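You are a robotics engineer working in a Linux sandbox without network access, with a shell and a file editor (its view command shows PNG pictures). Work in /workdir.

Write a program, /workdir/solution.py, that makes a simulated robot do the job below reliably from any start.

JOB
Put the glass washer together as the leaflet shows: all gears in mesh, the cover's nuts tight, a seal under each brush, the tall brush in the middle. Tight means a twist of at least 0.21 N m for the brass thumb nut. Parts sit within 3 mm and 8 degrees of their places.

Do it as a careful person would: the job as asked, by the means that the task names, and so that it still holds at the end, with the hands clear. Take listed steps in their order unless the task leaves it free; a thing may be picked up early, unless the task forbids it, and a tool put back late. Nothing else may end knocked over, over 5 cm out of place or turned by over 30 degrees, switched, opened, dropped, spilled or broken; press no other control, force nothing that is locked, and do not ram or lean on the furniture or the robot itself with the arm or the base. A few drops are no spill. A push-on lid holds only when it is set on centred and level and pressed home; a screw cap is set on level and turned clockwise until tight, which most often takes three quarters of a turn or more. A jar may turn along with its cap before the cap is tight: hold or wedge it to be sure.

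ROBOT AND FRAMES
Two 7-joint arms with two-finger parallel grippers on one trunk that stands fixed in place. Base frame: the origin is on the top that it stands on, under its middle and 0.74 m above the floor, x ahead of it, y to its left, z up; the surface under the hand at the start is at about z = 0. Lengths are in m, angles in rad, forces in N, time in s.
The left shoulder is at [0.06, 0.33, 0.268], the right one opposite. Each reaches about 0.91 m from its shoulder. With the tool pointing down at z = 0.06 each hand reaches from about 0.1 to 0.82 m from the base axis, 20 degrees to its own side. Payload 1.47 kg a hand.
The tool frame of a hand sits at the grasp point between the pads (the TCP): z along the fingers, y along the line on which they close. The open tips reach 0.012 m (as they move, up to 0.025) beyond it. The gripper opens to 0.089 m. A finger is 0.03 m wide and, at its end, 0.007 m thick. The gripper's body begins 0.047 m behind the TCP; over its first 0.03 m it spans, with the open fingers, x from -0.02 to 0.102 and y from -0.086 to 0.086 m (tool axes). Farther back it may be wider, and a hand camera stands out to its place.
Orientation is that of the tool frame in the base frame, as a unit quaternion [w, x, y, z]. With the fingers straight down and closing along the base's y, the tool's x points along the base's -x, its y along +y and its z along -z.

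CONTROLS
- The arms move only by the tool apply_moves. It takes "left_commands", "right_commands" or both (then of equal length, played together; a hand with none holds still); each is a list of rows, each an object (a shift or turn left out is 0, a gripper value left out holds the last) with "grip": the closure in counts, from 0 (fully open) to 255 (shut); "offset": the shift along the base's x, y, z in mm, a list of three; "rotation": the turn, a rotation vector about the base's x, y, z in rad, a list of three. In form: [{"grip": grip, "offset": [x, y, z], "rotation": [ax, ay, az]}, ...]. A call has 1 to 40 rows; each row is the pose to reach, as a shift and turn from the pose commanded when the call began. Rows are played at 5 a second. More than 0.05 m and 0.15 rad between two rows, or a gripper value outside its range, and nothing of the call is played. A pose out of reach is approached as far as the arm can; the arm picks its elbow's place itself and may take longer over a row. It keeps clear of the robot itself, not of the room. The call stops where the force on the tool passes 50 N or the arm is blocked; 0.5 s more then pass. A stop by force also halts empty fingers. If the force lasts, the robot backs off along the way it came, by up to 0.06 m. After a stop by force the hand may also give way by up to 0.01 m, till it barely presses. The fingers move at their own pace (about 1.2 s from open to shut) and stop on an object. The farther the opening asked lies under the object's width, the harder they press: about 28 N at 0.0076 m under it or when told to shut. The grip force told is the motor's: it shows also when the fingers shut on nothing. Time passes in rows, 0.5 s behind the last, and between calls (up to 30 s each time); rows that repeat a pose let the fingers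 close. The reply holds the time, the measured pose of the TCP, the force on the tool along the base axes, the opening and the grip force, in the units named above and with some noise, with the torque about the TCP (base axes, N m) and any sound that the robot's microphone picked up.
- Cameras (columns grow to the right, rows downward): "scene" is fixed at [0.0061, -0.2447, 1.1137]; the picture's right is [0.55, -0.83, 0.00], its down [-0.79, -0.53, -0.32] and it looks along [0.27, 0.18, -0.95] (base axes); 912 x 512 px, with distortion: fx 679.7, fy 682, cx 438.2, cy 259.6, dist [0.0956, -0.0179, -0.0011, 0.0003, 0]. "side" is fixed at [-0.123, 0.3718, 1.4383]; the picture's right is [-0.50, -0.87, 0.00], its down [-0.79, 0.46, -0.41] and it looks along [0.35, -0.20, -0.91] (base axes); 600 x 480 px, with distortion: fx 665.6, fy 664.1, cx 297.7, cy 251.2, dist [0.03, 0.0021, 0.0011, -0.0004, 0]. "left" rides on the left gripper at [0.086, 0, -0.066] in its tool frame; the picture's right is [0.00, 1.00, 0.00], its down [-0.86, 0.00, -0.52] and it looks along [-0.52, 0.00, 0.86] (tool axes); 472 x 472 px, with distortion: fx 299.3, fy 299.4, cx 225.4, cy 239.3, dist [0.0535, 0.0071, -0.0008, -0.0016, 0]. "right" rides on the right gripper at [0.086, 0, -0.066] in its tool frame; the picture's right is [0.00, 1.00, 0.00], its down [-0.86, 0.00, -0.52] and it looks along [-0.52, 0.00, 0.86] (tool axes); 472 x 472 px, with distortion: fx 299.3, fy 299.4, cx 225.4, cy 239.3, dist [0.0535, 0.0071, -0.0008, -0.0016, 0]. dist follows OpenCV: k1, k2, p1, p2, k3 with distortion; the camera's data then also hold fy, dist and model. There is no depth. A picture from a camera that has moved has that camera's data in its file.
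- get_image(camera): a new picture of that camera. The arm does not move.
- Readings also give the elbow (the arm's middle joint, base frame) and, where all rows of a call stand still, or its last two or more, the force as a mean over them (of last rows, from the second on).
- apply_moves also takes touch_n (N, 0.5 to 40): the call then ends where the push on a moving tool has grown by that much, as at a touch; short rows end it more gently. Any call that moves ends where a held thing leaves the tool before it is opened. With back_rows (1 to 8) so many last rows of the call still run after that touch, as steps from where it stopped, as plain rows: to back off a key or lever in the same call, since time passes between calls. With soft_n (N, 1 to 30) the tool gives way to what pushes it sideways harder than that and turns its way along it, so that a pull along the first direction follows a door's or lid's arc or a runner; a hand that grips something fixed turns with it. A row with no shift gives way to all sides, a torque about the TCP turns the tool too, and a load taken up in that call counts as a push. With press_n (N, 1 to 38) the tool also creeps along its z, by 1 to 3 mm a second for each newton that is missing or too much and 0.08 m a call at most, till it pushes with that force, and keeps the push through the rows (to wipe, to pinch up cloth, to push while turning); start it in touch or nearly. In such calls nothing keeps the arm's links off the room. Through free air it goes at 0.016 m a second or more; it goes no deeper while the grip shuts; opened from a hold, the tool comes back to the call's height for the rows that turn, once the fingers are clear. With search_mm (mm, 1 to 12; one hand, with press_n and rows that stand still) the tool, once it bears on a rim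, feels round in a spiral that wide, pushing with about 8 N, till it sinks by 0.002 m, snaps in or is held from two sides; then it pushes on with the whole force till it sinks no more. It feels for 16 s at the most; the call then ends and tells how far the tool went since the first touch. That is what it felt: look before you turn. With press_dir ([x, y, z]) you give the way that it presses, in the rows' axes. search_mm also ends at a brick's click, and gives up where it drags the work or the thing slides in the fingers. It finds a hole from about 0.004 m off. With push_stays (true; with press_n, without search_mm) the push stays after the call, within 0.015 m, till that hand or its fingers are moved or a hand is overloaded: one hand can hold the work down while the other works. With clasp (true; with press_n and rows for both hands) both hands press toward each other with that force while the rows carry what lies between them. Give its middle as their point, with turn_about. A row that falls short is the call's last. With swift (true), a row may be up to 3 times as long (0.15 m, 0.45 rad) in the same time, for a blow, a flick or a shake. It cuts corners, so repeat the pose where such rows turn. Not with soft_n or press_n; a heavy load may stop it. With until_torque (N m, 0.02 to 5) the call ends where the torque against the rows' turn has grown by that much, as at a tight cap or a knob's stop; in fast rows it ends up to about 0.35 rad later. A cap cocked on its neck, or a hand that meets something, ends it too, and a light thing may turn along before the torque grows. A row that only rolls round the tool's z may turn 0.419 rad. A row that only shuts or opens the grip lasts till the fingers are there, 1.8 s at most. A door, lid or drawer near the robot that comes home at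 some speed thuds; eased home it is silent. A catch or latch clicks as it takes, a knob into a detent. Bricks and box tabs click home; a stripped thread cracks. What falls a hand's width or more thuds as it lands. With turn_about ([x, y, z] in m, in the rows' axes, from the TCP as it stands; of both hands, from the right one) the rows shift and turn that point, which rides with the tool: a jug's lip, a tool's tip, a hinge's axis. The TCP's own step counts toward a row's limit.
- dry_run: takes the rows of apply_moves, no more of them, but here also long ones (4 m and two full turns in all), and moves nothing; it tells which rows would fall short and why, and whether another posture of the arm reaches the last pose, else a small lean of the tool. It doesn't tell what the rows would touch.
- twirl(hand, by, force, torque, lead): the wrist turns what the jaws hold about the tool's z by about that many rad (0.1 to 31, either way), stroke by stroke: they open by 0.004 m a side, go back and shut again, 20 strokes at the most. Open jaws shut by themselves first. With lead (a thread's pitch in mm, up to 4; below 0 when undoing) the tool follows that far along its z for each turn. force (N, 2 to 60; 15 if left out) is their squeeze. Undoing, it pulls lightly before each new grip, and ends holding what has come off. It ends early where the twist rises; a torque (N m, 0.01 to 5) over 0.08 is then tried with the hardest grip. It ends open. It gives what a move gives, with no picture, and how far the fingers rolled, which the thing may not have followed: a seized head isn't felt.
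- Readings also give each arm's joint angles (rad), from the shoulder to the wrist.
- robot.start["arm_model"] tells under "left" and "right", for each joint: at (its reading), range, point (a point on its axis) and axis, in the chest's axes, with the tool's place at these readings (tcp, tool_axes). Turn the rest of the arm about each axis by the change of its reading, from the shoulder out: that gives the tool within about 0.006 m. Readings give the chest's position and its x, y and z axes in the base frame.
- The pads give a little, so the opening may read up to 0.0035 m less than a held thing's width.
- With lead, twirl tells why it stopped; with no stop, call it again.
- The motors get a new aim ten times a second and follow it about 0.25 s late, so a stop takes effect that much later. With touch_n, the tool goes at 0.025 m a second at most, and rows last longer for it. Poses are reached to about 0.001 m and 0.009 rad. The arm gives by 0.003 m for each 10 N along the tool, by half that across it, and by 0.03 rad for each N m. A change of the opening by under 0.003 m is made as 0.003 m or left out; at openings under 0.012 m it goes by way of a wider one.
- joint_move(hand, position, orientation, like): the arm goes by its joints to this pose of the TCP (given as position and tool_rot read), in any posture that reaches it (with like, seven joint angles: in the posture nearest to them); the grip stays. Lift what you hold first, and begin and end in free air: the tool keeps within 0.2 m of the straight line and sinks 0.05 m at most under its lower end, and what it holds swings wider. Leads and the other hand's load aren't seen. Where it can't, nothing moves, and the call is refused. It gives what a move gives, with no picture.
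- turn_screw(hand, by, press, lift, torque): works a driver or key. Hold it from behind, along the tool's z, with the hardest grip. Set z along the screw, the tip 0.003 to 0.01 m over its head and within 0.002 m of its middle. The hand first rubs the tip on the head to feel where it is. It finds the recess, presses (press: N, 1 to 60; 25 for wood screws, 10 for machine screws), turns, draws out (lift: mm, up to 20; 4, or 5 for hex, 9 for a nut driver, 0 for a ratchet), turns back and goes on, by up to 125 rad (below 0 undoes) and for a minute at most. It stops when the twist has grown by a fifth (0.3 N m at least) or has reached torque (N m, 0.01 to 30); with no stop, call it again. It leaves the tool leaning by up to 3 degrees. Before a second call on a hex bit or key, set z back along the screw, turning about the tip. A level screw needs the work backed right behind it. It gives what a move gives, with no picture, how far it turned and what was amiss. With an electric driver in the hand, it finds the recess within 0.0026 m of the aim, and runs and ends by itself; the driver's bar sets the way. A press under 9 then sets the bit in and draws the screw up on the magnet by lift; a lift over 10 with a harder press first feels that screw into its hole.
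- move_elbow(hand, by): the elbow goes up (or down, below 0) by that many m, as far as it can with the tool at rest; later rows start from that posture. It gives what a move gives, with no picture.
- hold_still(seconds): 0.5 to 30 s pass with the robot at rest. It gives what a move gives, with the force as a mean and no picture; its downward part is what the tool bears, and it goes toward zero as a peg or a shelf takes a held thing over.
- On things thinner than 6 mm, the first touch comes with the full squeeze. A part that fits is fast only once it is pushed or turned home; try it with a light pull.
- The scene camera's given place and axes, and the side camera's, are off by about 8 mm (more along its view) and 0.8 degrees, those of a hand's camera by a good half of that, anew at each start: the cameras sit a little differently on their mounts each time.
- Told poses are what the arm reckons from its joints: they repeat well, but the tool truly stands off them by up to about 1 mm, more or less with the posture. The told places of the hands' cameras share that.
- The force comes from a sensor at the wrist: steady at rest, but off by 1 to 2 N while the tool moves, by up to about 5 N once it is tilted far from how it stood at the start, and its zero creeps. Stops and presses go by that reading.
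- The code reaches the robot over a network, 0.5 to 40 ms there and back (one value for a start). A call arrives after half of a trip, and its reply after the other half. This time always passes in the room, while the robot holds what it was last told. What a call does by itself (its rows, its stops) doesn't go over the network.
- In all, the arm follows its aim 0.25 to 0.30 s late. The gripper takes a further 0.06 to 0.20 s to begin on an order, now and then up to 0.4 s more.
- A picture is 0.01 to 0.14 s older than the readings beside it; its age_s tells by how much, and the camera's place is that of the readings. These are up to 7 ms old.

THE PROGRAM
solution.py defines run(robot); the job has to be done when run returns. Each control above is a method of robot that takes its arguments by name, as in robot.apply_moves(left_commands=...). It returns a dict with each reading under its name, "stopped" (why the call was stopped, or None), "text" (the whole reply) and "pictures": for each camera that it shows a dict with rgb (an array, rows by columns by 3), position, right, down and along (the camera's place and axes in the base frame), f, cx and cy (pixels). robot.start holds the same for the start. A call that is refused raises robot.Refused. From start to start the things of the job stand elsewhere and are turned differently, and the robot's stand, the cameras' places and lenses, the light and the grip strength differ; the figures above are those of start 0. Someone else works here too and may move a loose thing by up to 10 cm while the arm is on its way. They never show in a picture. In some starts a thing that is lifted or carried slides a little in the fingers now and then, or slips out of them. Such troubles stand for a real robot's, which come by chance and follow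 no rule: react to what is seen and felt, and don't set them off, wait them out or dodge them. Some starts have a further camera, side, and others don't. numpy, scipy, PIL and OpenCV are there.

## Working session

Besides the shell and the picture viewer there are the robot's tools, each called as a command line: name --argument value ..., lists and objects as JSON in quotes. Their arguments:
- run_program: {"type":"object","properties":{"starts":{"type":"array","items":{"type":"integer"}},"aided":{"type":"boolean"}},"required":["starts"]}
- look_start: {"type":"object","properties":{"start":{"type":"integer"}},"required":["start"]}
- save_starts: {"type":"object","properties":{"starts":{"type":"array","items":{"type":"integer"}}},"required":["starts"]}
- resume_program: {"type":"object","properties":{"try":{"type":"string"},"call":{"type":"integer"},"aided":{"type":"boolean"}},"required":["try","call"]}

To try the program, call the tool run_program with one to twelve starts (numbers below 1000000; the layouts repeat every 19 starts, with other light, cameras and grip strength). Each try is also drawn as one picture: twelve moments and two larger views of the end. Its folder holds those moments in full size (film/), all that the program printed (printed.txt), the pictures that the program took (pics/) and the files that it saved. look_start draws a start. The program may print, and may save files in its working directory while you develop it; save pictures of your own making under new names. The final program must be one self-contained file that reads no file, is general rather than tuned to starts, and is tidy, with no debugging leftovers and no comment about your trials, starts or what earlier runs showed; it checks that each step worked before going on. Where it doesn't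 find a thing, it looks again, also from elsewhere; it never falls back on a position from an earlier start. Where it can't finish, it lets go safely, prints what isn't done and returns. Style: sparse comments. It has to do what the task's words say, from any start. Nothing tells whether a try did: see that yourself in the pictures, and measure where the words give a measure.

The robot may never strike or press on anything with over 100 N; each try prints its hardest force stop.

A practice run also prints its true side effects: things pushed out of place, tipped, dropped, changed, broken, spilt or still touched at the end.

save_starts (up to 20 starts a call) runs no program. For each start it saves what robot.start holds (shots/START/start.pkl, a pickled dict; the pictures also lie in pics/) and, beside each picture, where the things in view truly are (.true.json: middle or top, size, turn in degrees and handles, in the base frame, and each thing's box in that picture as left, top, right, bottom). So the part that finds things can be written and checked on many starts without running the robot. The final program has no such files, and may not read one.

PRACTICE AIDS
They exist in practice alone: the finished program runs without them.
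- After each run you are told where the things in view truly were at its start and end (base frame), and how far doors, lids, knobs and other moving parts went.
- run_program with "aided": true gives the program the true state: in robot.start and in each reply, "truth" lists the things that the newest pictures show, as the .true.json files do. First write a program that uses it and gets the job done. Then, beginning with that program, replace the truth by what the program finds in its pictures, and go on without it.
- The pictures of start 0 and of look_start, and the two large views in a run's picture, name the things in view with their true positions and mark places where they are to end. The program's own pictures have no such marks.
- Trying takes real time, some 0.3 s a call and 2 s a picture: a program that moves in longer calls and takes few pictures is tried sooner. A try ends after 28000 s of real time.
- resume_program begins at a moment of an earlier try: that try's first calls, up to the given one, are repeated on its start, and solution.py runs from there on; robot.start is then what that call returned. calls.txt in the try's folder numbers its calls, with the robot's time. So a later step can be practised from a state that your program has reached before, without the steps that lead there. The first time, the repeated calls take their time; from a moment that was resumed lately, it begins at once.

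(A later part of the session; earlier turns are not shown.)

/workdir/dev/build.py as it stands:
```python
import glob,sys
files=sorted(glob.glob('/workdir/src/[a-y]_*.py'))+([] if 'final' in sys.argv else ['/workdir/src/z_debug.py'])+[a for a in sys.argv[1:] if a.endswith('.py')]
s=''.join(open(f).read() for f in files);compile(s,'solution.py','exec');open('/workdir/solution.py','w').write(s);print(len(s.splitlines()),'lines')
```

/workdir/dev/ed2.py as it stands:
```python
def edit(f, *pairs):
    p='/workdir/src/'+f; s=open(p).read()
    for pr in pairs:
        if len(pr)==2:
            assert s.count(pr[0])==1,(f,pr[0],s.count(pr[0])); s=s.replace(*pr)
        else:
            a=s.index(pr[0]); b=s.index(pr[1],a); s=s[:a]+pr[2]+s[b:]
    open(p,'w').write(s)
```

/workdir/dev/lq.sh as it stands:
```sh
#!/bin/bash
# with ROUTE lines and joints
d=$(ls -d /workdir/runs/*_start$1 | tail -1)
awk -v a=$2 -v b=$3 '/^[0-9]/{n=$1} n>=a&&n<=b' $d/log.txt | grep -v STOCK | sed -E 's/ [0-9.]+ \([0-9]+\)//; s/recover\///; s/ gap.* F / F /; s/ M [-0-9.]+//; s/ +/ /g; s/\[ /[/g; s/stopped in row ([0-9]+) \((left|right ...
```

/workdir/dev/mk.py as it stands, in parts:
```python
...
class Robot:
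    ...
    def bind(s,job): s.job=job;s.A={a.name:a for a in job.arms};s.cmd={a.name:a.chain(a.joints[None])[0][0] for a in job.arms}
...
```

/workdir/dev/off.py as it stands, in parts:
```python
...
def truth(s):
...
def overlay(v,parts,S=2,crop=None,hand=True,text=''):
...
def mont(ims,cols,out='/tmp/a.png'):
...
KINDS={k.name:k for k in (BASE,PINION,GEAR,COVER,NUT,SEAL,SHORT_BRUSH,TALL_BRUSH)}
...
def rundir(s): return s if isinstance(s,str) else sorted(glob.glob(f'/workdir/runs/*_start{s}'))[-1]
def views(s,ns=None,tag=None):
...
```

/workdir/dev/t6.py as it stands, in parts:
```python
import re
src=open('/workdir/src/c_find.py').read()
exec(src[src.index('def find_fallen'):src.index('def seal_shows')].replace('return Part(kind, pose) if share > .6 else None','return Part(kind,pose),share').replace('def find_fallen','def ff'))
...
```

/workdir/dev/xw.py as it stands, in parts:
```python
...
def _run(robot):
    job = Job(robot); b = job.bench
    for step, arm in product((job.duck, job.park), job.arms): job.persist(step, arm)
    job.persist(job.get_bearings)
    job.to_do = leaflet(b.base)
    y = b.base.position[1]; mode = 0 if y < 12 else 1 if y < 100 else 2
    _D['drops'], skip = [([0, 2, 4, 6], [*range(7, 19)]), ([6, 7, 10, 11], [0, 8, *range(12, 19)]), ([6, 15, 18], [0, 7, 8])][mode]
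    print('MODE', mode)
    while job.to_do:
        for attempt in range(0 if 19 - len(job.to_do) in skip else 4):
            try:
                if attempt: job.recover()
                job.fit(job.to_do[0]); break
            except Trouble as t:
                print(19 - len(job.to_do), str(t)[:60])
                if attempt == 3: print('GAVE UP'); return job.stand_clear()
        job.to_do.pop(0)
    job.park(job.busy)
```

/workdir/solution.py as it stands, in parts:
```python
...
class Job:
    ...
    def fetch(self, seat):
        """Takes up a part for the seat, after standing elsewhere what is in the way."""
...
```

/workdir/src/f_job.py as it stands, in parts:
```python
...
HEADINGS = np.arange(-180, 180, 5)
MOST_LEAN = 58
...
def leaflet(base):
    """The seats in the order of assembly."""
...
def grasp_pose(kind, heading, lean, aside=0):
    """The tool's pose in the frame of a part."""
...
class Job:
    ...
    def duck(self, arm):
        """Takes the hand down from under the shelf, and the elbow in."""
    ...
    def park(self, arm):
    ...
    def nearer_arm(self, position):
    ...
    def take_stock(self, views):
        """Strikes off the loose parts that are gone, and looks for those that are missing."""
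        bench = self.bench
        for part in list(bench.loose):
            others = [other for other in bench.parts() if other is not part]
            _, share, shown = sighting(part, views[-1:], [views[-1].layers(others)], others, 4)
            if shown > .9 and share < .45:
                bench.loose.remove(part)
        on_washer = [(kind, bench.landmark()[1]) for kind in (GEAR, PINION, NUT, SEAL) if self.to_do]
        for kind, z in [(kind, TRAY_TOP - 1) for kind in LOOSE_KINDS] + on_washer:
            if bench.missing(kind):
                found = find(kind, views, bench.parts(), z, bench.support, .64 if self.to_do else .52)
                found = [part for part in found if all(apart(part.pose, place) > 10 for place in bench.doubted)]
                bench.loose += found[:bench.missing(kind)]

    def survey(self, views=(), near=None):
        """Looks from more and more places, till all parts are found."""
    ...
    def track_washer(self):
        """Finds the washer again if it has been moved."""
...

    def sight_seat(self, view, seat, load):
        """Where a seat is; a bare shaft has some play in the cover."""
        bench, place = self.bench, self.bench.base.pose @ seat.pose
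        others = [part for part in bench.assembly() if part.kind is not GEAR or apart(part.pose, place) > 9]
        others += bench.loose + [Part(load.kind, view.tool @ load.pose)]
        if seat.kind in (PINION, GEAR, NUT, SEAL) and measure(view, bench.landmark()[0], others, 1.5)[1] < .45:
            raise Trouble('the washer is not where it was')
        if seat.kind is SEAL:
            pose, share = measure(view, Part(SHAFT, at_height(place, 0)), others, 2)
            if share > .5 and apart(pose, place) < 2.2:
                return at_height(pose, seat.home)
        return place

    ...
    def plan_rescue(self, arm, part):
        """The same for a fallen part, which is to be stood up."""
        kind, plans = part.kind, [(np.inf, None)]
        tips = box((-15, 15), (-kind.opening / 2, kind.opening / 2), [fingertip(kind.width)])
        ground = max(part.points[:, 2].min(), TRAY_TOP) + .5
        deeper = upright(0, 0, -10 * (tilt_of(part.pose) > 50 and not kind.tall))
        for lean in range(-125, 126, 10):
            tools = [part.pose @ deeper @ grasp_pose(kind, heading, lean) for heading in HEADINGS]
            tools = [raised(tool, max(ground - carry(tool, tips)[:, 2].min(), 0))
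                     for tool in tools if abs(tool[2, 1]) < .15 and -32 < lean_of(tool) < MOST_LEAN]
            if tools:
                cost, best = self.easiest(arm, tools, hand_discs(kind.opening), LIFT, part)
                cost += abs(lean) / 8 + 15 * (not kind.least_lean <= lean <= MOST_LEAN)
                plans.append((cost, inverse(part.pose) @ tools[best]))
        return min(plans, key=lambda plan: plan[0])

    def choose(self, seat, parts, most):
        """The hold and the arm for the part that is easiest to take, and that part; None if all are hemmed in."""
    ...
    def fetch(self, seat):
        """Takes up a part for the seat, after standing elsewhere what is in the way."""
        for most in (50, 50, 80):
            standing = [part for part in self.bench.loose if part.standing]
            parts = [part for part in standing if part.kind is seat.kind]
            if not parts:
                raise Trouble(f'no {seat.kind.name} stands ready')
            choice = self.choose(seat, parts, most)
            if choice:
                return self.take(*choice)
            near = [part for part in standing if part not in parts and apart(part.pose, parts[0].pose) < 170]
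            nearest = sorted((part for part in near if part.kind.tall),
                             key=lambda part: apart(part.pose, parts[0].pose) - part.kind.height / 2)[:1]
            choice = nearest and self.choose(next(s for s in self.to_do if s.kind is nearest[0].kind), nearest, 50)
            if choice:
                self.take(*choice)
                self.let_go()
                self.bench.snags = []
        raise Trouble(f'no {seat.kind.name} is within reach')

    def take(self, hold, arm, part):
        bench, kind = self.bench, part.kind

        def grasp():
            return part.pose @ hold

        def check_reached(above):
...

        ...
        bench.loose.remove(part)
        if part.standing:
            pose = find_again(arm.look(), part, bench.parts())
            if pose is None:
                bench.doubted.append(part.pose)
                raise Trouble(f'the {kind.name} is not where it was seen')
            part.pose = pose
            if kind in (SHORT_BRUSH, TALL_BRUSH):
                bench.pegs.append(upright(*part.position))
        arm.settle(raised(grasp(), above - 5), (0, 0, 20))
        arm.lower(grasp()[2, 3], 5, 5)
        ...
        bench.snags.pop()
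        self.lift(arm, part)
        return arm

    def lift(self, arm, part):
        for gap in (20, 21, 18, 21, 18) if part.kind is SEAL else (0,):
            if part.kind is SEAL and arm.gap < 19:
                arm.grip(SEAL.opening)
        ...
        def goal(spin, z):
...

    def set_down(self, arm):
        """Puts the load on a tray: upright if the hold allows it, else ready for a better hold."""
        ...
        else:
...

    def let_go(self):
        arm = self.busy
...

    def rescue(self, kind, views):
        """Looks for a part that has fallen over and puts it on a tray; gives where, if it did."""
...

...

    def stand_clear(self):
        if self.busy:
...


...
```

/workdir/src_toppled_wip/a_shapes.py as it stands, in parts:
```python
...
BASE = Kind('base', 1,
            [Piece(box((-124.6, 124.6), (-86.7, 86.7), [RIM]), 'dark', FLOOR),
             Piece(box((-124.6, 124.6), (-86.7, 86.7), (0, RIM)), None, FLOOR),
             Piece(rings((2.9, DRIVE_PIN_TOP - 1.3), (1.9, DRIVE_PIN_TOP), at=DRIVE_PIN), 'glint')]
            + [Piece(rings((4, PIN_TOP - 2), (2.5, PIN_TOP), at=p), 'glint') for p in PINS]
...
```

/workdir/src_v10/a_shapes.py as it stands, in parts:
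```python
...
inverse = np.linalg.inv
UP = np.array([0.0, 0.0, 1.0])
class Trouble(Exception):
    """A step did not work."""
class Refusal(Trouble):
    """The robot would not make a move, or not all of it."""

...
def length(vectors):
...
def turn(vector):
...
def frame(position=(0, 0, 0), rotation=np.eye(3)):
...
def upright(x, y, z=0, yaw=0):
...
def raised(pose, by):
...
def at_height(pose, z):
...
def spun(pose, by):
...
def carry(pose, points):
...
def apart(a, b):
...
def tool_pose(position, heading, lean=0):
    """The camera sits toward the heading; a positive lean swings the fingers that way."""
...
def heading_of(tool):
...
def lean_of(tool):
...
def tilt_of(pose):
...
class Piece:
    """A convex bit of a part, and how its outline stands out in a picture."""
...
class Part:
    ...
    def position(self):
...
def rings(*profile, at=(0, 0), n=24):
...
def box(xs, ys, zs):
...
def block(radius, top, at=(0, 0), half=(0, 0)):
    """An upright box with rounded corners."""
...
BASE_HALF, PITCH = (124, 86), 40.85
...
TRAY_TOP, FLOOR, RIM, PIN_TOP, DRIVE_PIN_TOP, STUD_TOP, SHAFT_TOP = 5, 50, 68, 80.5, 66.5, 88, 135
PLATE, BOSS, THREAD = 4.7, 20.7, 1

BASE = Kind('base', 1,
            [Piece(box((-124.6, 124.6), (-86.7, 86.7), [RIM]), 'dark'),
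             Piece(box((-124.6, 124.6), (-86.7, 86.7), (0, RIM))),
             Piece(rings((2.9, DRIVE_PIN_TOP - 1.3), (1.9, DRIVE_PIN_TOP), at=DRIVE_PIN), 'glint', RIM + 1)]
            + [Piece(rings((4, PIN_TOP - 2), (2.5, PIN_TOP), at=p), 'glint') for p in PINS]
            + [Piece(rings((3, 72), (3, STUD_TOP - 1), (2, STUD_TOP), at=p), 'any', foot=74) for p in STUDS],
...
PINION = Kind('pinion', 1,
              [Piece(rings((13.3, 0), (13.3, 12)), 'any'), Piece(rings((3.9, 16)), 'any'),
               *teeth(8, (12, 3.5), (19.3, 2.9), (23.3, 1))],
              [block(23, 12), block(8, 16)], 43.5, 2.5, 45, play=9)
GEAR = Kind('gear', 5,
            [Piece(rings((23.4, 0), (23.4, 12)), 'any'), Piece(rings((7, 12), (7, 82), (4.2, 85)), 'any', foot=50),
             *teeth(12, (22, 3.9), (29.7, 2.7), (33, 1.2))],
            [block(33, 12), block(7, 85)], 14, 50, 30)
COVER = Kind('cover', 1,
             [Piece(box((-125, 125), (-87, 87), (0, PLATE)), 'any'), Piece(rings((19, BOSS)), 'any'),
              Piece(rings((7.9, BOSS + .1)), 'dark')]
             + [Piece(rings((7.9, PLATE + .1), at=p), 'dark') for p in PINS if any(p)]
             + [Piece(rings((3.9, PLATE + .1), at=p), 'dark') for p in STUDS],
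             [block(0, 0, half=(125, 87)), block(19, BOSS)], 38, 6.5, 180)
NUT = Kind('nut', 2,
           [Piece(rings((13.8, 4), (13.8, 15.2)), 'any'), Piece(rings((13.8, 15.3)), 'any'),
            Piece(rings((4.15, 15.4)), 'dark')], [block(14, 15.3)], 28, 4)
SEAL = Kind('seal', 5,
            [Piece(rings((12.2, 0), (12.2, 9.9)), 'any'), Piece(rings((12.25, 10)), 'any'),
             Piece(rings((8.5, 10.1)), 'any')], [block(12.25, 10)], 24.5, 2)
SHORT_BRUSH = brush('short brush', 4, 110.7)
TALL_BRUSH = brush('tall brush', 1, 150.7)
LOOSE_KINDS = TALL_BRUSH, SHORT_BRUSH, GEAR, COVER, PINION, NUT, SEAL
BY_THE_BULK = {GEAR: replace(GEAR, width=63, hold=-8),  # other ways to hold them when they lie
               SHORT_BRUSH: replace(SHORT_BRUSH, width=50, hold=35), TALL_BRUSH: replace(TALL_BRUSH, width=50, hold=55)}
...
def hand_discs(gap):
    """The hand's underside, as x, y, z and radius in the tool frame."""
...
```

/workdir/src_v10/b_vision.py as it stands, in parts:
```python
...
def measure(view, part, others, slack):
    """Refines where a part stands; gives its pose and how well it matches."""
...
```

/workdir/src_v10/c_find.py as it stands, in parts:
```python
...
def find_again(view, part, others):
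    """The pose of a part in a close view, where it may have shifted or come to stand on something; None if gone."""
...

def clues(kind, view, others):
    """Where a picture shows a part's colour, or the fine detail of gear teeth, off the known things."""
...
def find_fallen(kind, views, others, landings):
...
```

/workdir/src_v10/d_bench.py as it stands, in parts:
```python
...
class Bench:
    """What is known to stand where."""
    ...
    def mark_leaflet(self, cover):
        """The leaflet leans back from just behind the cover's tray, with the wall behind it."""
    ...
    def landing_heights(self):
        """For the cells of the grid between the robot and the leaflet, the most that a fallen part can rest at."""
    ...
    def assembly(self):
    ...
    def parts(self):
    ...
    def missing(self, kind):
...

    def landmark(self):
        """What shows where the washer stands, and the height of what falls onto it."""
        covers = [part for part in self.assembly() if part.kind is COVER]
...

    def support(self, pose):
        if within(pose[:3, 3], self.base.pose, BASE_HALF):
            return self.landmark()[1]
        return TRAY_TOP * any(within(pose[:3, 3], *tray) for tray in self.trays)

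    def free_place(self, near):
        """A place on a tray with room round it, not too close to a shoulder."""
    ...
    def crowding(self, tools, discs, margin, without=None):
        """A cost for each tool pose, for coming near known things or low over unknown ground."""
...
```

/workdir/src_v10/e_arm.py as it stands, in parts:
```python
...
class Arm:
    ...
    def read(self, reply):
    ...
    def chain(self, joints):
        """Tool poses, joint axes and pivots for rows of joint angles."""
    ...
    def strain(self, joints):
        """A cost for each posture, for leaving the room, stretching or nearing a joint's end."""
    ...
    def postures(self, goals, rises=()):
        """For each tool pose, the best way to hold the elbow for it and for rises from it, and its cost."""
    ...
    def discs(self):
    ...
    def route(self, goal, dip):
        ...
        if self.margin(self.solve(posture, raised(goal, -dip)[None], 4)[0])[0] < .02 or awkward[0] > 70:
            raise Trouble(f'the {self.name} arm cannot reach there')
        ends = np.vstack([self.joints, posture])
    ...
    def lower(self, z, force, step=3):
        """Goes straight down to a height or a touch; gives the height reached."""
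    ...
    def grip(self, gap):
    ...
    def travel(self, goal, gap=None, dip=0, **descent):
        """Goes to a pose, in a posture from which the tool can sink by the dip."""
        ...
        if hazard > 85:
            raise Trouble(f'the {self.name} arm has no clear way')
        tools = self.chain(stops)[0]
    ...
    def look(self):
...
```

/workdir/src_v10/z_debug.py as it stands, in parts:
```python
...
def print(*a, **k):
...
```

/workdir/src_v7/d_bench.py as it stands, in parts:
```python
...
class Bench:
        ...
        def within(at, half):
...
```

```bash
cd /workdir/dev && ./py <<'E'
ims=[]
def crop(v,at,text,S=4,size=300):
    return overlay(v,[],S,(at,size),hand=False,text=text)
V=views(224,[282,291,296]);ims+=[crop(V[282],(422,-240,15),'224 tray'),crop(V[291],(336,20,100),'224 hover',3)]
V=views(230,[333,343,374,424]);ims+=[crop(V[333],(216,-14,82),'230 333'),crop(V[343],(171,7,122),'230 343'),crop(V[374],(171,7,82),'230 374'),crop(V[424],(171,7,82),'230 424')]
V=views(232,[116,161]);ims+=[crop(V[116],(230,-230,15),'232 116',1),crop(V[161],(230,-230,15),'232 161',1)]
mont(ims,4)
E
for s in 229 231 234 228; do echo "== $s"; awk '/^[0-9]/{n=$1} /DROP (seal|short)/||(/DROP/&&FILENAME~/228/){on=1} on&&(/^PRINT|^DROP|FALLEN|RESCUE/){print n,$0}' ../runs/033_start$s/log.txt | grep -v None | sed -E 's/ +/ /g; s/([0-9])\.[0-9]*/\1/g' | cut -c1-90 | uniq | head -16; done
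```

```text
== 229
433 DROP seal 0 [306 24 165 ]
434 PRINT 10 X seal 0
536 PRINT 10 the seal does not go on
643 PRINT 10 the seal does not go on
751 PRINT 10 the seal does not go on
751 PRINT GAVE UP
757 PRINT sim 1272 s, real 4013 s, cpu 504 s
== 231
481 DROP short brush 6 [369 110 170 ]
482 PRINT 15 X short brush 6
597 PRINT 17 no short brush stands ready
660 FALLEN short brush [392 158 58] share 61 [364 152 106] 68 -170 
660 RESCUE PLAN left 89 (-75, -7, 13)
660 RESCUE PLAN left 173 (115, 47, -167)
660 PRINT 17 no short brush stands ready
722 PRINT 17 no short brush stands ready
782 FALLEN short brush [392 156 52] share 74 [366 152 108] 72 -169 
782 RESCUE PLAN left 80 (-75, -4, 13)
782 RESCUE PLAN left 150 (115, 44, -167)
782 PRINT 17 no short brush stands ready
782 PRINT GAVE UP
785 PRINT sim 1265 s, real 4329 s, cpu 756 s
== 234
512 DROP short brush 0 [334 110 170 ]
513 PRINT 15 X short brush 0
599 PRINT 15 the short brush slipped out of the hand
662 FALLEN short brush [466 206 22] share 78 [469 202 25] 89 -24 
662 RESCUE PLAN left 81 (105, 16, -24)
662 RESCUE PLAN left 32 (85, -4, -24)
691 PRINT 15 the short brush is not in the hand as it should be
758 FALLEN short brush [422 348 34] share 81 [419 342 34] 82 -94 
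758 FALLEN short brush [468 206 22] share 77 [469 202 25] 90 -24 
758 RESCUE PLAN left 27 (-95, -13, 87)
758 RESCUE PLAN left 13 (-55, 27, 87)
828 FALLEN short brush [458 364 28] share 75 [451 369 30] 90 107 
828 FALLEN short brush [468 206 22] share 76 [469 202 25] 89 -24 
828 RESCUE PLAN left 81 (105, 16, -24)
828 RESCUE PLAN left 32 (85, -4, -24)
898 FALLEN short brush [372 304 28] share 72 [369 303 32] 91 -178 
== 228
155 DROP cover 35 [298 102 158 ]
156 PRINT 6 X cover 35
222 FALLEN cover [268 174 82] share 88 [270 168 80] 48 94 
222 RESCUE PLAN left 4 (-35, 13, -81)
230 PRINT 6 the left arm has no clear way
230 PRINT GAVE UP
230 PRINT sim 394 s, real 2310 s, cpu 329 s
```

View /tmp/a.png

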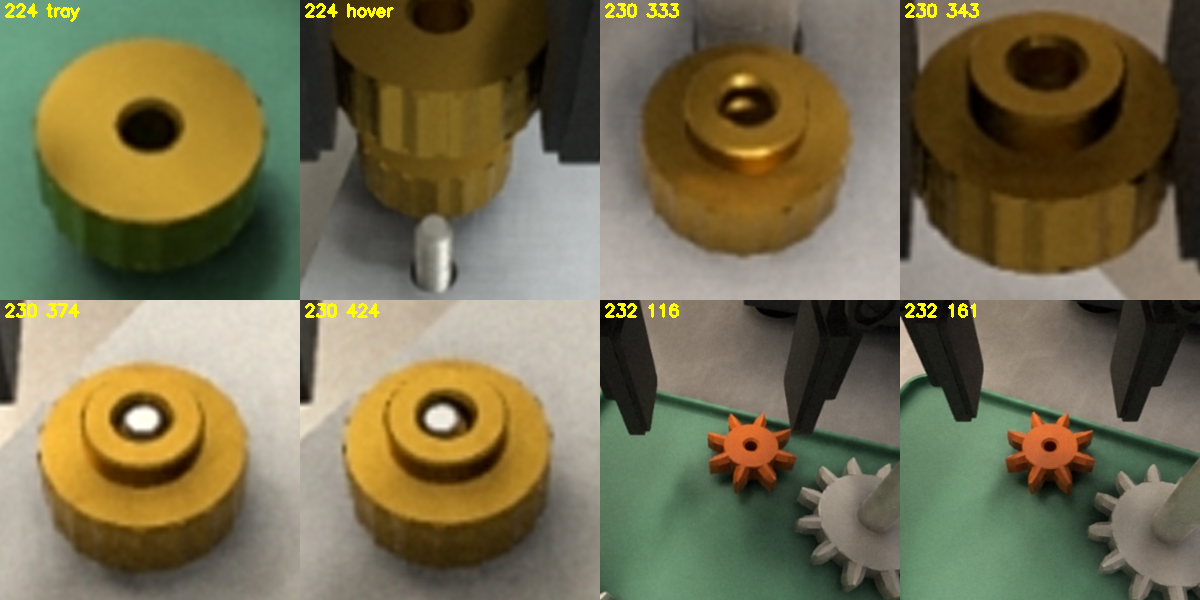

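```bash
cd /workdir/dev
echo 230; awk '/^[0-9]/{n=$1} /PLAN.*gear|PRINT 5|MEASURE.*gear slack 18/{print n,$0}' ../runs/033_start230/log.txt | sed -E 's/ +/ /g; s/([0-9][0-9])\.[0-9]*/\1/g' | cut -c1-90 | tail -22; grep STOCK ../runs/033_start230/log.txt | sed -E 's/ (se|nu|co|pi)\([^)]*\)//g' | uniq | head -4
echo 229; awk '/^[0-9]/{n=$1} /DROP seal/{on=1} on&&/FALLEN/{print n,$0}' ../runs/033_start229/log.txt | sed -E 's/ +/ /g; s/([0-9])\.[0-9]*/\1/g' | head -5
echo 228; ./lq.sh 228 229 231 | cut -c1-200 | head -5
```

```text
230
57 PLAN right gear [ 248 -285 5. ] 1.9 -15
62 MEASURE 63 gear slack 18 [ 247 -285 5. ] moved [-0.71 -0.75] -0.03 share 0.88
75 PLAN right gear [ 338 -280 5. ] 0.0 0
79 MEASURE 80 gear slack 18 [ 337 -280 5. ] moved [-0.76 -0.13] 0.15 share 0.77
95 PLAN right gear [ 241 -192 5. ] 2.8 0
99 MEASURE 100 gear slack 18 [ 242 -193 5. ] moved [ 0.61 -0.31] -0.26 share 0.81
114 PLAN right gear [ 332 -187 5. ] 0.0 0
118 MEASURE 119 gear slack 18 [ 332 -187 5. ] moved [-0.39 0. ] 0.16 share 0.76
132 PLAN left gear [-62 11 0. ] 214 -30
132 PLAN right gear [-62 11 0. ] 214 -30
132 PLAN left gear [-62 11 0. ] 214 -30
132 PLAN right gear [-62 11 0. ] 214 -30
132 PLAN left gear [-62 11 0. ] 214 -30
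132 PLAN right gear [-62 11 0. ] 214 -30
132 PRINT 5 no gear is within reach
157 PLAN right gear [ 204 -473 0. ] 2.6 -15
161 MEASURE 162 gear slack 18 [ 224 -461 0. ] moved [20 11] -0.42 share 0.30
161 PRINT 5 the gear is not where it was seen
171 PLAN right gear [ 263 -502 0. ] 0.6 0
175 MEASURE 176 gear slack 18 [ 262 -502 0. ] moved [-1.07 -0.09] 0.02 share 0.79
  STOCK None ta(483,-372,5) sh(472,-172,5) sh(249,306,5) sh(209,431,5) sh(249,215,5) ge(241,-192,5) ge(338,-280,5) ge(332,-187,5) ge(248,-285,5)
  STOCK None ta(483,-372,5) sh(472,-172,5) sh(249,306,5) sh(209,431,5) sh(249,215,5) ge(241,-192,5) ge(338,-280,5) ge(332,-187,5) ge(248,-285,5) ge(-62,11,0)
  STOCK None ta(483,-372,5) sh(472,-172,5) sh(249,306,5) sh(209,431,5) sh(249,215,5)
  STOCK None ta(483,-372,5) sh(472,-172,5) sh(249,306,5) sh(209,431,5) sh(249,215,5) ge(204,-473,0)
229
228
229 l rescue/take/lift/grip [270.8 183.9 99.3] h-81.5/12.4 F [0.6 0. -0.2] q [0.49 -0.59 -0.03 2.99 0.33 0.72 -1.2 ] st 0 
230 l rescue/take/lift/rise [270.2 184.5 169.6] h-81.5/12.4 F [0. 0.2 -2.5] q [0.44 -0.78 -0.02 2.88 0.26 1.02 -1.12] st 0 
 ROUTE hazard 164.5 stops 3
PRINT 6 the left arm has no clear way
 ROUTE hazard 164.5 stops 3
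```

```bash
cd /workdir/dev && python - <<'E'
from ed2 import *
edit('a_shapes.py',
("""            [Piece(box((-124.6, 124.6), (-86.7, 86.7), [RIM]), 'dark'),
             Piece(box((-124.6, 124.6), (-86.7, 86.7), (0, RIM))),
""","""            [Piece(box((-124.6, 124.6), (-86.7, 86.7), [RIM]), 'dark', FLOOR),
             Piece(box((-124.6, 124.6), (-86.7, 86.7), (0, RIM)), None, FLOOR),
"""),
("""PLATE, BOSS, THREAD = 4.7, 20.7, 1
""","""PLATE, BOSS, THREAD = 4.7, 20.7, 1
PERCH = SHAFT_TOP - 7  # where a loose seal rests on a shaft
"""))
edit('d_bench.py',
("""    def support(self, pose):
""","""    def support(self, pose):
        if any(part.kind is GEAR and apart(part.pose, pose) < 6 for part in self.assembly()):
            return PERCH
"""))
edit('f_job.py',
("""        on_washer = [(kind, bench.landmark()[1]) for kind in (GEAR, PINION, NUT, SEAL) if self.to_do]
        for kind, z in [(kind, TRAY_TOP - 1) for kind in LOOSE_KINDS] + on_washer:
""","""        levels = [(kind, TRAY_TOP - 1) for kind in LOOSE_KINDS]
        if self.to_do:
            levels += [(SEAL, PERCH)] + [(kind, bench.landmark()[1]) for kind in (GEAR, PINION, NUT, SEAL)]
        for kind, z in levels:
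"""),
("""                found = [part for part in found if all(apart(part.pose, place) > 10 for place in bench.doubted)]
                bench.loose += found[:bench.missing(kind)]
""","""                bench.loose += list(filter(bench.credible, found))[:bench.missing(kind)]
"""),
("""            choice = self.choose(seat, parts, most)
""","""            on_washer = [part for part in parts if part.position[2] > FLOOR - 10]
            choice = (on_washer and self.choose(seat, on_washer, most)) or self.choose(seat, parts, most)
"""),
("""        raise Trouble(f'no {seat.kind.name} is within reach')
""","""        self.bench.loose.remove(parts[0])
        raise Trouble(f'no {seat.kind.name} is within reach')
"""))
edit('d_bench.py',
("""    def landmark(self):
""","""    def credible(self, part):
        return length(part.position) > 110 and all(apart(part.pose, place) > 10 for place in self.doubted)

    def landmark(self):
"""))
E
cat > st.py <<'E'
from mk import *
def state(s,n):
    V=views(s);v=V[min(V,key=lambda k:abs(k-n))]
    r=Robot(s%19);job=Job(r);r.bind(job);b=job.bench
    b.trays=v.trays;b.base=v.parts[0];b.fitted=v.fitted;b.loose=v.parts[1+len(v.fitted):]
    b.mark_leaflet([p for p in truth(s) if p.kind is COVER][0]);job.to_do=leaflet(b.base)
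    return job,b,V
def drops(s):
    out=[];n=0
    for l in open(rundir(s)+'/log.txt'):
        if l[0].isdigit(): n=int(l.split()[0])
        if l.startswith('DROP'): out.append((n,l.split()[1]))
    return out
E
./py <<'E'
from st import *
for s in (225,226,233,229,235,224,230):
  for n,k in drops(s):
    if k=='cover': continue
    V=views(s);ns=[m for m in V if m>n][1:4]
    job,b,V=state(s,ns[0]);before=list(b.loose);vs=[]
    for m in ns:
        if 'survey' not in V[m].tag or not b.missing(KINDS[k]): break
        vs.append(V[m]);job.take_stock(vs)
    print(s,n,k,len(vs),[(p.kind.name,p.position.round()) for p in b.loose if p not in before])
job,b,V=state(228,222);arm=job.arms[0]
arm.joints=np.array([0.44,-0.78,-0.02,2.88,0.26,1.02,-1.12]);arm.pose=arm.aim=arm.chain(arm.joints[None])[0][0];arm.gap=38
arm.load=Part(COVER,inverse(grasp_pose(COVER,90,-35)));job.busy=arm
route=arm.route
def rt(goal,dip):
    stops,h=route(goal,dip);J=np.vstack([np.linspace(a,c,6) for a,c in zip(stops,stops[1:])]);T=arm.chain(J)[0]
    print(h,goal[:3,3],heading_of(goal),lean_of(goal));print(np.c_[T[:,:3,3],arm.strain(J),b.crowding(T,arm.discs(),14),[heading_of(t) for t in T],J[:,6]].round(1));raise Trouble()
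arm.route=rt
try: job.set_down(arm)
except Trouble: pass
E
```

```text
225 59 pinion 1 [('pinion', array([ 373., -166.,   50.]))]
226 60 pinion 1 [('pinion', array([185.,  13.,  50.]))]
233 60 pinion 1 [('pinion', array([359., -24.,  50.]))]
229 296 nut 1 [('nut', array([507.,  98.,   0.]))]
229 433 seal 1 [('seal', array([306.,  23., 128.]))]
235 282 nut 1 [('nut', array([284.,  55.,  73.]))]
235 439 seal 2 [('seal', array([383., -25.,  73.]))]
235 500 seal 1 [('seal', array([306.,  32.,  73.]))]
224 268 nut 1 [('nut', array([343.,   4.,  73.]))]
230 312 nut 2 [('nut', array([220., -14.,  73.]))]
66.91683881776663 [389.21 338.28  79.34] 5.0 -34.99999999999999
[[268.9 185.6 230.    0.    0.  -81.5  -1.1]
 [269.1 201.2 227.2   0.    0.  -72.   -0.9]
 [269.5 217.8 225.7   0.    0.  -62.   -0.7]
 [270.1 235.3 225.6   0.    0.  -51.7  -0.6]
 [271.  253.4 227.1   0.    0.  -41.6  -0.4]
 [272.2 271.8 230.    0.    0.5 -32.2  -0.2]
 [272.2 271.8 230.    0.    0.5 -32.2  -0.2]
 [296.5 288.3 230.    0.    0.  -23.5  -0.2]
 [318.9 300.9 222.8   0.    0.  -16.3  -0.1]
 [340.9 311.4 214.7  13.8   2.2  -9.6  -0. ]
 [364.2 322.2 214.2  37.2   4.1  -2.7   0.1]
 [389.2 338.3 230.   55.6   0.    5.    0.2]]
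```

```bash
cd /workdir/dev && python - <<'E'
from ed2 import *
edit('e_arm.py',
("raise Trouble(f'the {self.name} arm cannot reach there')","raise Refusal(f'the {self.name} arm cannot reach there')"),
("raise Trouble(f'the {self.name} arm has no clear way')","raise Refusal(f'the {self.name} arm has no clear way')"))
edit('a_shapes.py',
('''"""The robot would not make a move, or not all of it."""''','''"""A move could not be made, or not all of it."""'''),
("""            Piece(rings((4.15, 15.4)), 'dark')], [block(14, 15.3)], 28, 4)
""","""            Piece(rings((4.15, 15.4)), 'dark')], [block(14, 15.3)], 28, 4)
NUT.flank.append(Piece(rings((8, 0), (8, 4)), 'any'))
UPTURNED_NUT = replace(NUT, pieces=[Piece(rings((13.8, 0), (13.8, 11)), 'any'), Piece(rings((8, 11), (8, 15.2)), 'any'),
                                    Piece(rings((8, 15.3)), 'any'), NUT.pieces[2]])
"""))
edit('c_find.py',
("""def clues(kind""","""def find_upturned(view, nut, others):
    \"\"\"The pose of a nut if it lies with its collar up.\"\"\"
    pose, share = measure(view, Part(UPTURNED_NUT, nut.pose), others, 10)
    if share > max(measure(view, nut, others, 10)[1], .75):
        return raised(pose, NUT.height) @ np.diag([1, -1, -1, 1])
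    return None


def clues(kind"""))
E
./py <<'E'
import os
rows=[]
for d in sorted(glob.glob('/workdir/runs/02[4-9]_*')+glob.glob('/workdir/runs/033_*')):
    if not os.path.exists(d+'/views.pkl'): continue
    L=open(d+'/log.txt').read()
    import re
    M={int(a):np.array(b.split(),float) for a,b in re.findall(r'MEASURE (\d+) nut slack 6 \[([^\]]*)\]',L)}
    if not M: continue
    try: V=views(d,list(M))
    except Exception as e: continue
    for n,v in V.items():
        nut=Part(NUT,upright(*M[n]));p=find_again(v,nut,v.parts)
        if p is None: continue
        a=measure(v,nut,v.parts,10)[1];a2=measure(v,Part(NUT,p),v.parts,10)[1];u=measure(v,Part(UPTURNED_NUT,nut.pose),v.parts,10)[1]
        rows.append((round(u,2),round(a,2),round(a2,2),d.split('/')[-1],n,M[n].round(),round(p[2,3]-M[n][2])))
rows.sort(key=lambda r:r[0]-r[1]);print(len(rows),np.percentile([r[0] for r in rows],[5,50,90]))
for r in rows[-16:]: print(*r)
E
```

```text
140 [0.33 0.44 0.71]
0.73 0.82 0.82 026_start9 609 [ 282. -256.    1.] 0
0.74 0.81 0.81 026_start9 683 [ 284. -257.    1.] 0
0.43 0.5 0.5 033_start235 299 [283.  57.  73.] 0
0.76 0.81 0.81 026_start5 952 [ 290. -338.    1.] 0
0.77 0.81 0.82 026_start5 746 [ 289. -337.    1.] 0
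0.24 0.27 0.9 026_start4 165 [ 410. -315.    5.] 0
0.43 0.45 0.92 026_start3 168 [ 517. -195.    5.] 0
0.79 0.81 0.81 026_start5 1055 [ 290. -336.    1.] 0
0.78 0.79 0.79 026_start5 849 [ 289. -337.    1.] 0
0.18 0.17 0.88 029_start308 182 [ 410. -316.    5.] 0
0.45 0.4 0.78 025_start6 415 [496.  21.   0.] -4
0.49 0.4 0.76 025_start6 390 [496.  21.   0.] -4
0.89 0.7 0.71 033_start230 333 [216. -14.  73.] 0
0.87 0.56 0.71 033_start230 374 [177.   0.  73.] 4
0.88 0.56 0.92 033_start230 424 [177.   1.  73.] -4
0.89 0.56 0.82 026_start9 582 [551. -98.   0.] -4
```

```bash
cd /workdir/dev && python - <<'E'
from ed2 import *
edit('c_find.py',
("""    pose, share = measure(view, Part(UPTURNED_NUT, nut.pose), others, 10)
    if share > max(measure(view, nut, others, 10)[1], .75):
        return raised(pose, NUT.height) @ np.diag([1, -1, -1, 1])
    return None
""","""    pose, share = measure(view, Part(UPTURNED_NUT, place), others, 10)
    return raised(pose, NUT.height) @ np.diag([1, -1, -1, 1]) if share > .78 else None
"""),("def find_upturned(view, nut, others)","def find_upturned(view, place, others)"))
E
./py <<'E'
import os,re
rows=[];ims=[]
for d in sorted(glob.glob('/workdir/runs/019_*')+glob.glob('/workdir/runs/02[1-9]_*')+glob.glob('/workdir/runs/033_*')):
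    if not os.path.exists(d+'/views.pkl'): continue
    L=open(d+'/log.txt').read()
    M={int(a):np.array(b.split(),float) for a,b in re.findall(r'MEASURE (\d+) nut slack 6 \[([^\]]*)\]',L)}
    if not M: continue
    try: V=views(d,list(M))
    except Exception as e: continue
    for n,v in V.items():
        nut=Part(NUT,upright(*M[n]));p=find_again(v,nut,v.parts)
        if p is None: continue
        b=Bench();b.trays=v.trays;b.base=v.parts[0];b.fitted=v.fitted
        u=measure(v,Part(UPTURNED_NUT,at_height(p,b.support(p))),v.parts,10)[1]
        rows.append((round(u,2),d.split('/')[-1][1:].replace('_start','/'),n,overlay(v,[],2,(p[:3,3]+8*UP,130),hand=False,text='%.2f'%u)))
rows.sort(key=lambda r:r[0]);print(len(rows),np.percentile([r[0] for r in rows],[5,50,90]))
print([r[:2] for r in rows[-20:]].__repr__().replace('np.float64',''));mont([r[3] for r in rows[-20:]],10)
E
```

```text
228 [0.33 0.5  0.72]
[((0.73), '24/112'), ((0.73), '24/114'), ((0.73), '24/116'), ((0.77), '19/58'), ((0.77), '22/110'), ((0.77), '24/117'), ((0.78), '19/61'), ((0.8), '24/120'), ((0.86), '26/5'), ((0.86), '33/230'), ((0.87), '26/5'), ((0.87), '26/9'), ((0.88), '23/1'), ((0.88), '26/9'), ((0.88), '26/9'), ((0.88), '33/230'), ((0.89), '26/5'), ((0.89), '33/230'), ((0.9), '26/9'), ((0.93), '26/5')]
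```

View /tmp/a.png

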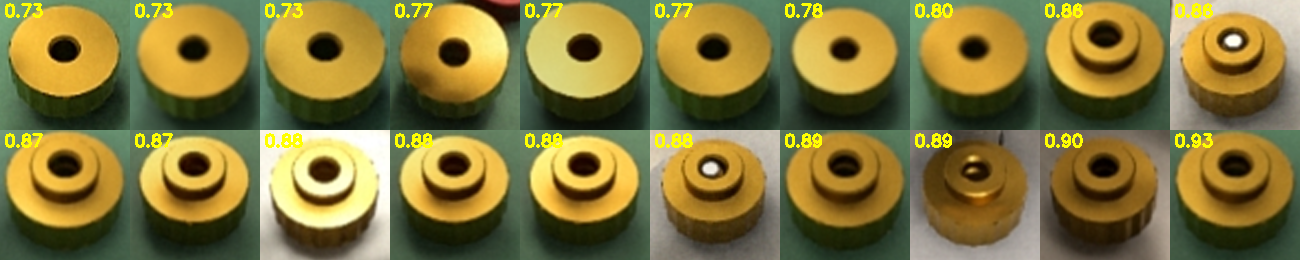

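```bash
cd /workdir/dev && python - <<'E'
from ed2 import *
edit('c_find.py',
("""    pose, share = measure(view, Part(UPTURNED_NUT, place), others, 10)
    return raised(pose, NUT.height) @ np.diag([1, -1, -1, 1]) if share > .78 else None
""","""    (pose, share), (_, rival) = (measure(view, Part(kind, place), others, 10) for kind in (UPTURNED_NUT, NUT))
    return raised(pose, NUT.height) @ np.diag([1, -1, -1, 1]) if share > max(rival + .05, .78) else None
"""))
E
./py <<'E'
import os,re
rows=[];ims=[]
for d in sorted(glob.glob('/workdir/runs/019_*')+glob.glob('/workdir/runs/02[1-9]_*')+glob.glob('/workdir/runs/033_*')):
    if not os.path.exists(d+'/views.pkl'): continue
    L=open(d+'/log.txt').read()
    M={int(a):np.array(b.split(),float) for a,b in re.findall(r'MEASURE (\d+) nut slack 6 \[([^\]]*)\]',L)}
    if not M: continue
    try: V=views(d,list(M))
    except Exception as e: continue
    for n,v in V.items():
        nut=Part(NUT,upright(*M[n]));p=find_again(v,nut,v.parts)
        if p is None: continue
        b=Bench();b.trays=v.trays;b.base=v.parts[0];b.fitted=v.fitted
        u,a=(measure(v,Part(k,at_height(p,b.support(p))),v.parts,10)[1] for k in (UPTURNED_NUT,NUT))
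        rows.append((u-a,u))
rows.sort();print(np.array(rows[-18:]).T)
E
```

```text
[[0.06 0.1  0.11 0.13 0.18 0.25 0.27 0.28 0.28 0.3  0.3  0.3  0.31 0.32 0.33 0.37 0.37 0.39]
 [0.45 0.33 0.88 0.53 0.89 0.25 0.27 0.86 0.86 0.87 0.88 0.88 0.88 0.87 0.9  0.93 0.89 0.39]]
```

```bash
cd /workdir/dev && python - <<'E'
from ed2 import *
edit('c_find.py',
("""    return raised(pose, NUT.height) @ np.diag([1, -1, -1, 1]) if share > max(rival + .05, .78) else None
""","""    return pose if share > max(rival + .05, .78) else None
"""),('"""The pose of a nut if it lies with its collar up."""','"""The place of a nut if it lies with its collar up."""'))
edit('f_job.py',
("""        if part.standing:
            pose = find_again(arm.look(), part, bench.parts())
            if pose is None:
                bench.doubted.append(part.pose)
                raise Trouble(f'the {kind.name} is not where it was seen')
            part.pose = pose
            if kind in (SHORT_BRUSH, TALL_BRUSH):
                bench.pegs.append(upright(*part.position))
""","""        upturned = part.standing and self.inspect(arm.look(), part)
"""),
("""        self.lift(arm, part)
        return arm
""","""        self.lift(arm, part)
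        if upturned:
            self.turn_over()
            raise Trouble('the nut lay upside down')
        return arm
"""),
("""    def sight_seat(self""","""    def inspect(self, view, part):
        \"\"\"Corrects a part's pose from close by; tells whether it is a nut that lies upside down.\"\"\"
        bench = self.bench
        pose = find_again(view, part, bench.parts())
        if pose is None:
            bench.doubted.append(part.pose)
            raise Trouble(f'the {part.kind.name} is not where it was seen')
        if part.kind in (SHORT_BRUSH, TALL_BRUSH):
            bench.pegs.append(upright(*pose[:3, 3]))
        place = find_upturned(view, at_height(pose, bench.support(pose)), bench.parts()) if part.kind is NUT else None
        part.pose = pose if place is None else place
        return place is not None

    def sight_seat(self"""),
("""            tools = [part.pose @ deeper @ grasp_pose(kind, heading, lean) for heading in HEADINGS]
""","""            aside = 28 * np.sin(np.radians(lean)) * (tilt_of(part.pose) > 140)
            tools = [part.pose @ deeper @ grasp_pose(kind, heading, lean, aside) for heading in HEADINGS]
"""))
s=open('../src/f_job.py').read()
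a=s.index('    def set_down(self');b=s.index('    def let_go(self')
s=s[:a]+'''    def plan_release(self, arm, lean, next_hold):
        """The tool's pose for putting the load on a tray."""
        bench, load, hold = self.bench, arm.load, inverse(arm.load.pose)
        tool = tool_pose(hold[:3, 3], heading_of(hold), lean)
        points = carry(tool, load.points)
        tool[:3, 3] -= *(points.min(0) + points.max(0))[:2] / 2, points[:, 2].min()
        if load.kind is COVER:
            place, spins = bench.cover_place, (0, 180)
        else:
            place, spins = bench.free_place(upright(380, arm.side * 250)), HEADINGS[::2]
        tools = np.array([spun(place, spin) @ tool for spin in spins])
        costs = [bench.crowding(poses, discs, 14) + arm.postures(poses, [100])[1]
                 for poses, discs in ((tools, arm.discs()), (tools @ load.pose @ next_hold, hand_discs(arm.gap + 10)))]
        return tools[sum(costs).argmin()]

    def set_down(self, arm):
        """Puts the load on a tray, upright or else ready for a better hold; with no way there, straight down."""
        kind, hold = arm.load.kind, inverse(arm.load.pose)
        lean = np.clip(lean_of(hold), kind.least_lean - 3, MOST_LEAN)
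        if lean != lean_of(hold):
            hold = grasp_pose(kind, heading_of(hold) + 180 * (lean > 0), kind.least_lean)
            lean = lean_of(arm.pose) if kind.tall else lean
        for share in (1, .6, .2):
            tool = self.plan_release(arm, share * lean, hold)
            with suppress(Refusal):
                arm.travel(raised(tool, 40), dip=40, step=6, touch_n=6)
                break
        arm.lower(tool[2, 3] - 10, 5)
        self.bench.loose.append(Part(kind, at_height(arm.aim, tool[2, 3]) @ arm.load.pose))

'''+s[b:]
a=s.index('    def rescue(self');b=s.index('    def stand_clear(self')
s=s[:a]+'''    def stand_up(self, part, most):
        """Puts a fallen part on a tray, as upright as one hold allows; tells whether it was within reach."""
        arm, plans = self.nearer_arm(self.bench.cover_place[:3, 3] if part.kind is COVER else part.position), []
        for penalty, form in ((0, part.kind), (15, BY_THE_BULK.get(part.kind, part.kind))):
            part.kind = form
            cost, hold = self.plan_rescue(arm, part)
            plans.append((cost + penalty, hold, form))
        cost, hold, part.kind = min(plans, key=lambda plan: plan[0])
        if cost < most:
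            self.take(hold, arm, part)
            self.let_go()
        return cost < most

    def turn_over(self):
        """Rights the nut that is held upside down, by two quarter turns on a tray."""
        self.let_go()
        nut = self.bench.loose[-1]
        nut.pose = nut.pose @ frame(NUT.height * UP, turn([np.pi, 0, 0]))
        for _ in range(2):
            self.stand_up(self.bench.loose[-1], 80)

    def recover(self):
        bench, kind, near = self.bench, self.to_do[0].kind, self.busy.pose[:3, 3]
        self.let_go()
        self.track_washer()
        for _ in range(4):
            bench.loose = [part for part in bench.loose if part.standing and part.kind in LOOSE_KINDS]
            views = self.survey(near=near)
            part = bench.missing(kind) and find_fallen(kind, views, bench.parts(), bench.landing_heights())
            if not part:
                return
            can_wait = any(other.kind is kind for other in bench.loose) and not bench.on_washer(part)
            bench.loose.append(part)
            if part.standing or not self.stand_up(part, 45 if can_wait else 80):
                return
            near = bench.loose.pop().position

'''+s[b:]
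s=s.replace("""            on_washer = [part for part in parts if part.position[2] > FLOOR - 10]
            choice = (on_washer and self.choose(seat, on_washer, most)) or self.choose(seat, parts, most)
""","""            strays = list(filter(self.bench.on_washer, parts))
            choice = (strays and self.choose(seat, strays, most)) or self.choose(seat, parts, most)
""")
open('../src/f_job.py','w').write(s)
edit('d_bench.py',("""    def landmark(self):
""","""    def on_washer(self, part):
        return within(part.position, self.base.pose, BASE_HALF)

    def landmark(self):
"""))
E
./py <<'E'
from st import *
for s,n in ((230,333),(224,277),(235,290),(229,300),(231,300),(227,300)):
    job,b,V=state(s,n);arm=job.busy=job.arms[1];job.to_do=job.to_do[7:]
    for a in job.arms: job.duck(a);job.park(a)
    b.loose=[p for p in b.loose if not(p.kind is NUT and p.position[2]>20)]
    arm.load=Part(NUT,inverse(grasp_pose(NUT,0,0)));arm.grip(0)
    pr=job.plan_rescue;log=[]
    def f(a,p):
        x=pr(a,p);log.append('plan %.0f lean %.0f/%.0f'%(x[0],lean_of(x[1]),lean_of(p.pose@x[1]))+str(carry(inverse(x[1]),(0,0,9.6)).round()));return x
    job.plan_rescue=f
    for a in job.arms:
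        def rt(g,d,route=a.route):
            x=route(g,d);log.append('r%.0f'%x[1]);return x
        a.route=rt
    try: job.turn_over()
    except Trouble as t: log.append(str(t))
    print(s,' '.join(dict.fromkeys(log)),b.loose[-1].position.round(),round(tilt_of(b.loose[-1].pose)))
E
```

```text
230 r5 plan 33 lean -125/55[-12.  -0.  20.] r4 r3 plan 7 lean 55/-32[ 1.  1. 20.] [ 293. -244.    5.] 0
224 r6 plan 33 lean -125/55[-12.   0.  20.] r10 r4 r3 plan 17 lean -35/52[-4.  1. 19.] [390. 250.   5.] 0
235 r4 plan 33 lean -125/55[-12.  -0.  20.] r3 plan 15 lean 55/-32[ 1.  1. 20.] r5 [ 305. -201.    5.] 0
229 r5 plan 34 lean -125/55[-12.  -0.  20.] r4 r3 plan 7 lean 55/-32[ 1.  1. 20.] [ 281. -240.    5.] 0
231 r4 plan 33 lean -125/55[-12.  -0.  20.] r5 plan 7 lean -35/52[-4.  1. 19.] r3 [ 290. -167.    5.] 0
227 r4 plan 33 lean -125/55[-12.   0.  20.] r3 plan 13 lean 55/-32[ 1.  1. 20.] [ 283. -148.    5.] 0
```

```bash
cd /workdir/dev && python - <<'E'
s=open('xw.py').read()
a=s.index("    _D['drops'], skip =")
s=s[:a]+'''    _D['drops'], skip = [([0, 2, 4], [*range(6, 19)]), ([6, 7, 9], [0, 8, *range(10, 19)]), ([0, 1, 5], [*range(6, 19)])][mode]
    print('MODE', mode)
    if mode != 1:
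        seats = job.to_do; job.to_do = seats[7:]; flipped = False
        choose = job.choose
        for attempt in range(5):
            try:
                if attempt: job.recover()
                if flipped: job.choose = lambda s, parts, most: choose(s, [max(parts, key=lambda p: apart(p.pose, other))], most)
                job.fetch(job.to_do[0])
                if flipped: job.let_go(); print('nut upright'); break
                other = [p for p in b.loose if p.kind is NUT][0].pose
                flipped = True; job.turn_over()
            except Trouble as t: print('n', str(t)[:50])
        job.to_do = seats; job.choose = choose
'''+s[s.index("    while job.to_do:"):]
open('xw.py','w').write(s)
E
cd .. && python dev/build.py dev/xw.py && python -c "import ast;ast.parse(open('solution.py').read())" && cd dev && (OMP_NUM_THREADS=1 timeout 400 python mock.py 4 14 > /tmp/m1.txt 2>&1 & OMP_NUM_THREADS=1 timeout 400 python mock.py 0 16 > /tmp/m2.txt 2>&1; wait); cat /tmp/m1.txt /tmp/m2.txt | cut -c1-240
```

```text
1852 lines
4  rSE(336,-456)h54/15:19 !16v
14  st60..-130r(294,249)h64,q0.0 rNU(419,-168)h-55/0:11 rSE(350,-31)h-60/15:19 rSE(349,-251)h54/15:29 !25
0  rSE(388,-402)h53/15:19 !18v
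16  rNU(469,-418)h-55/0:10 rSE(399,-501)h54/15:18 !18v
```

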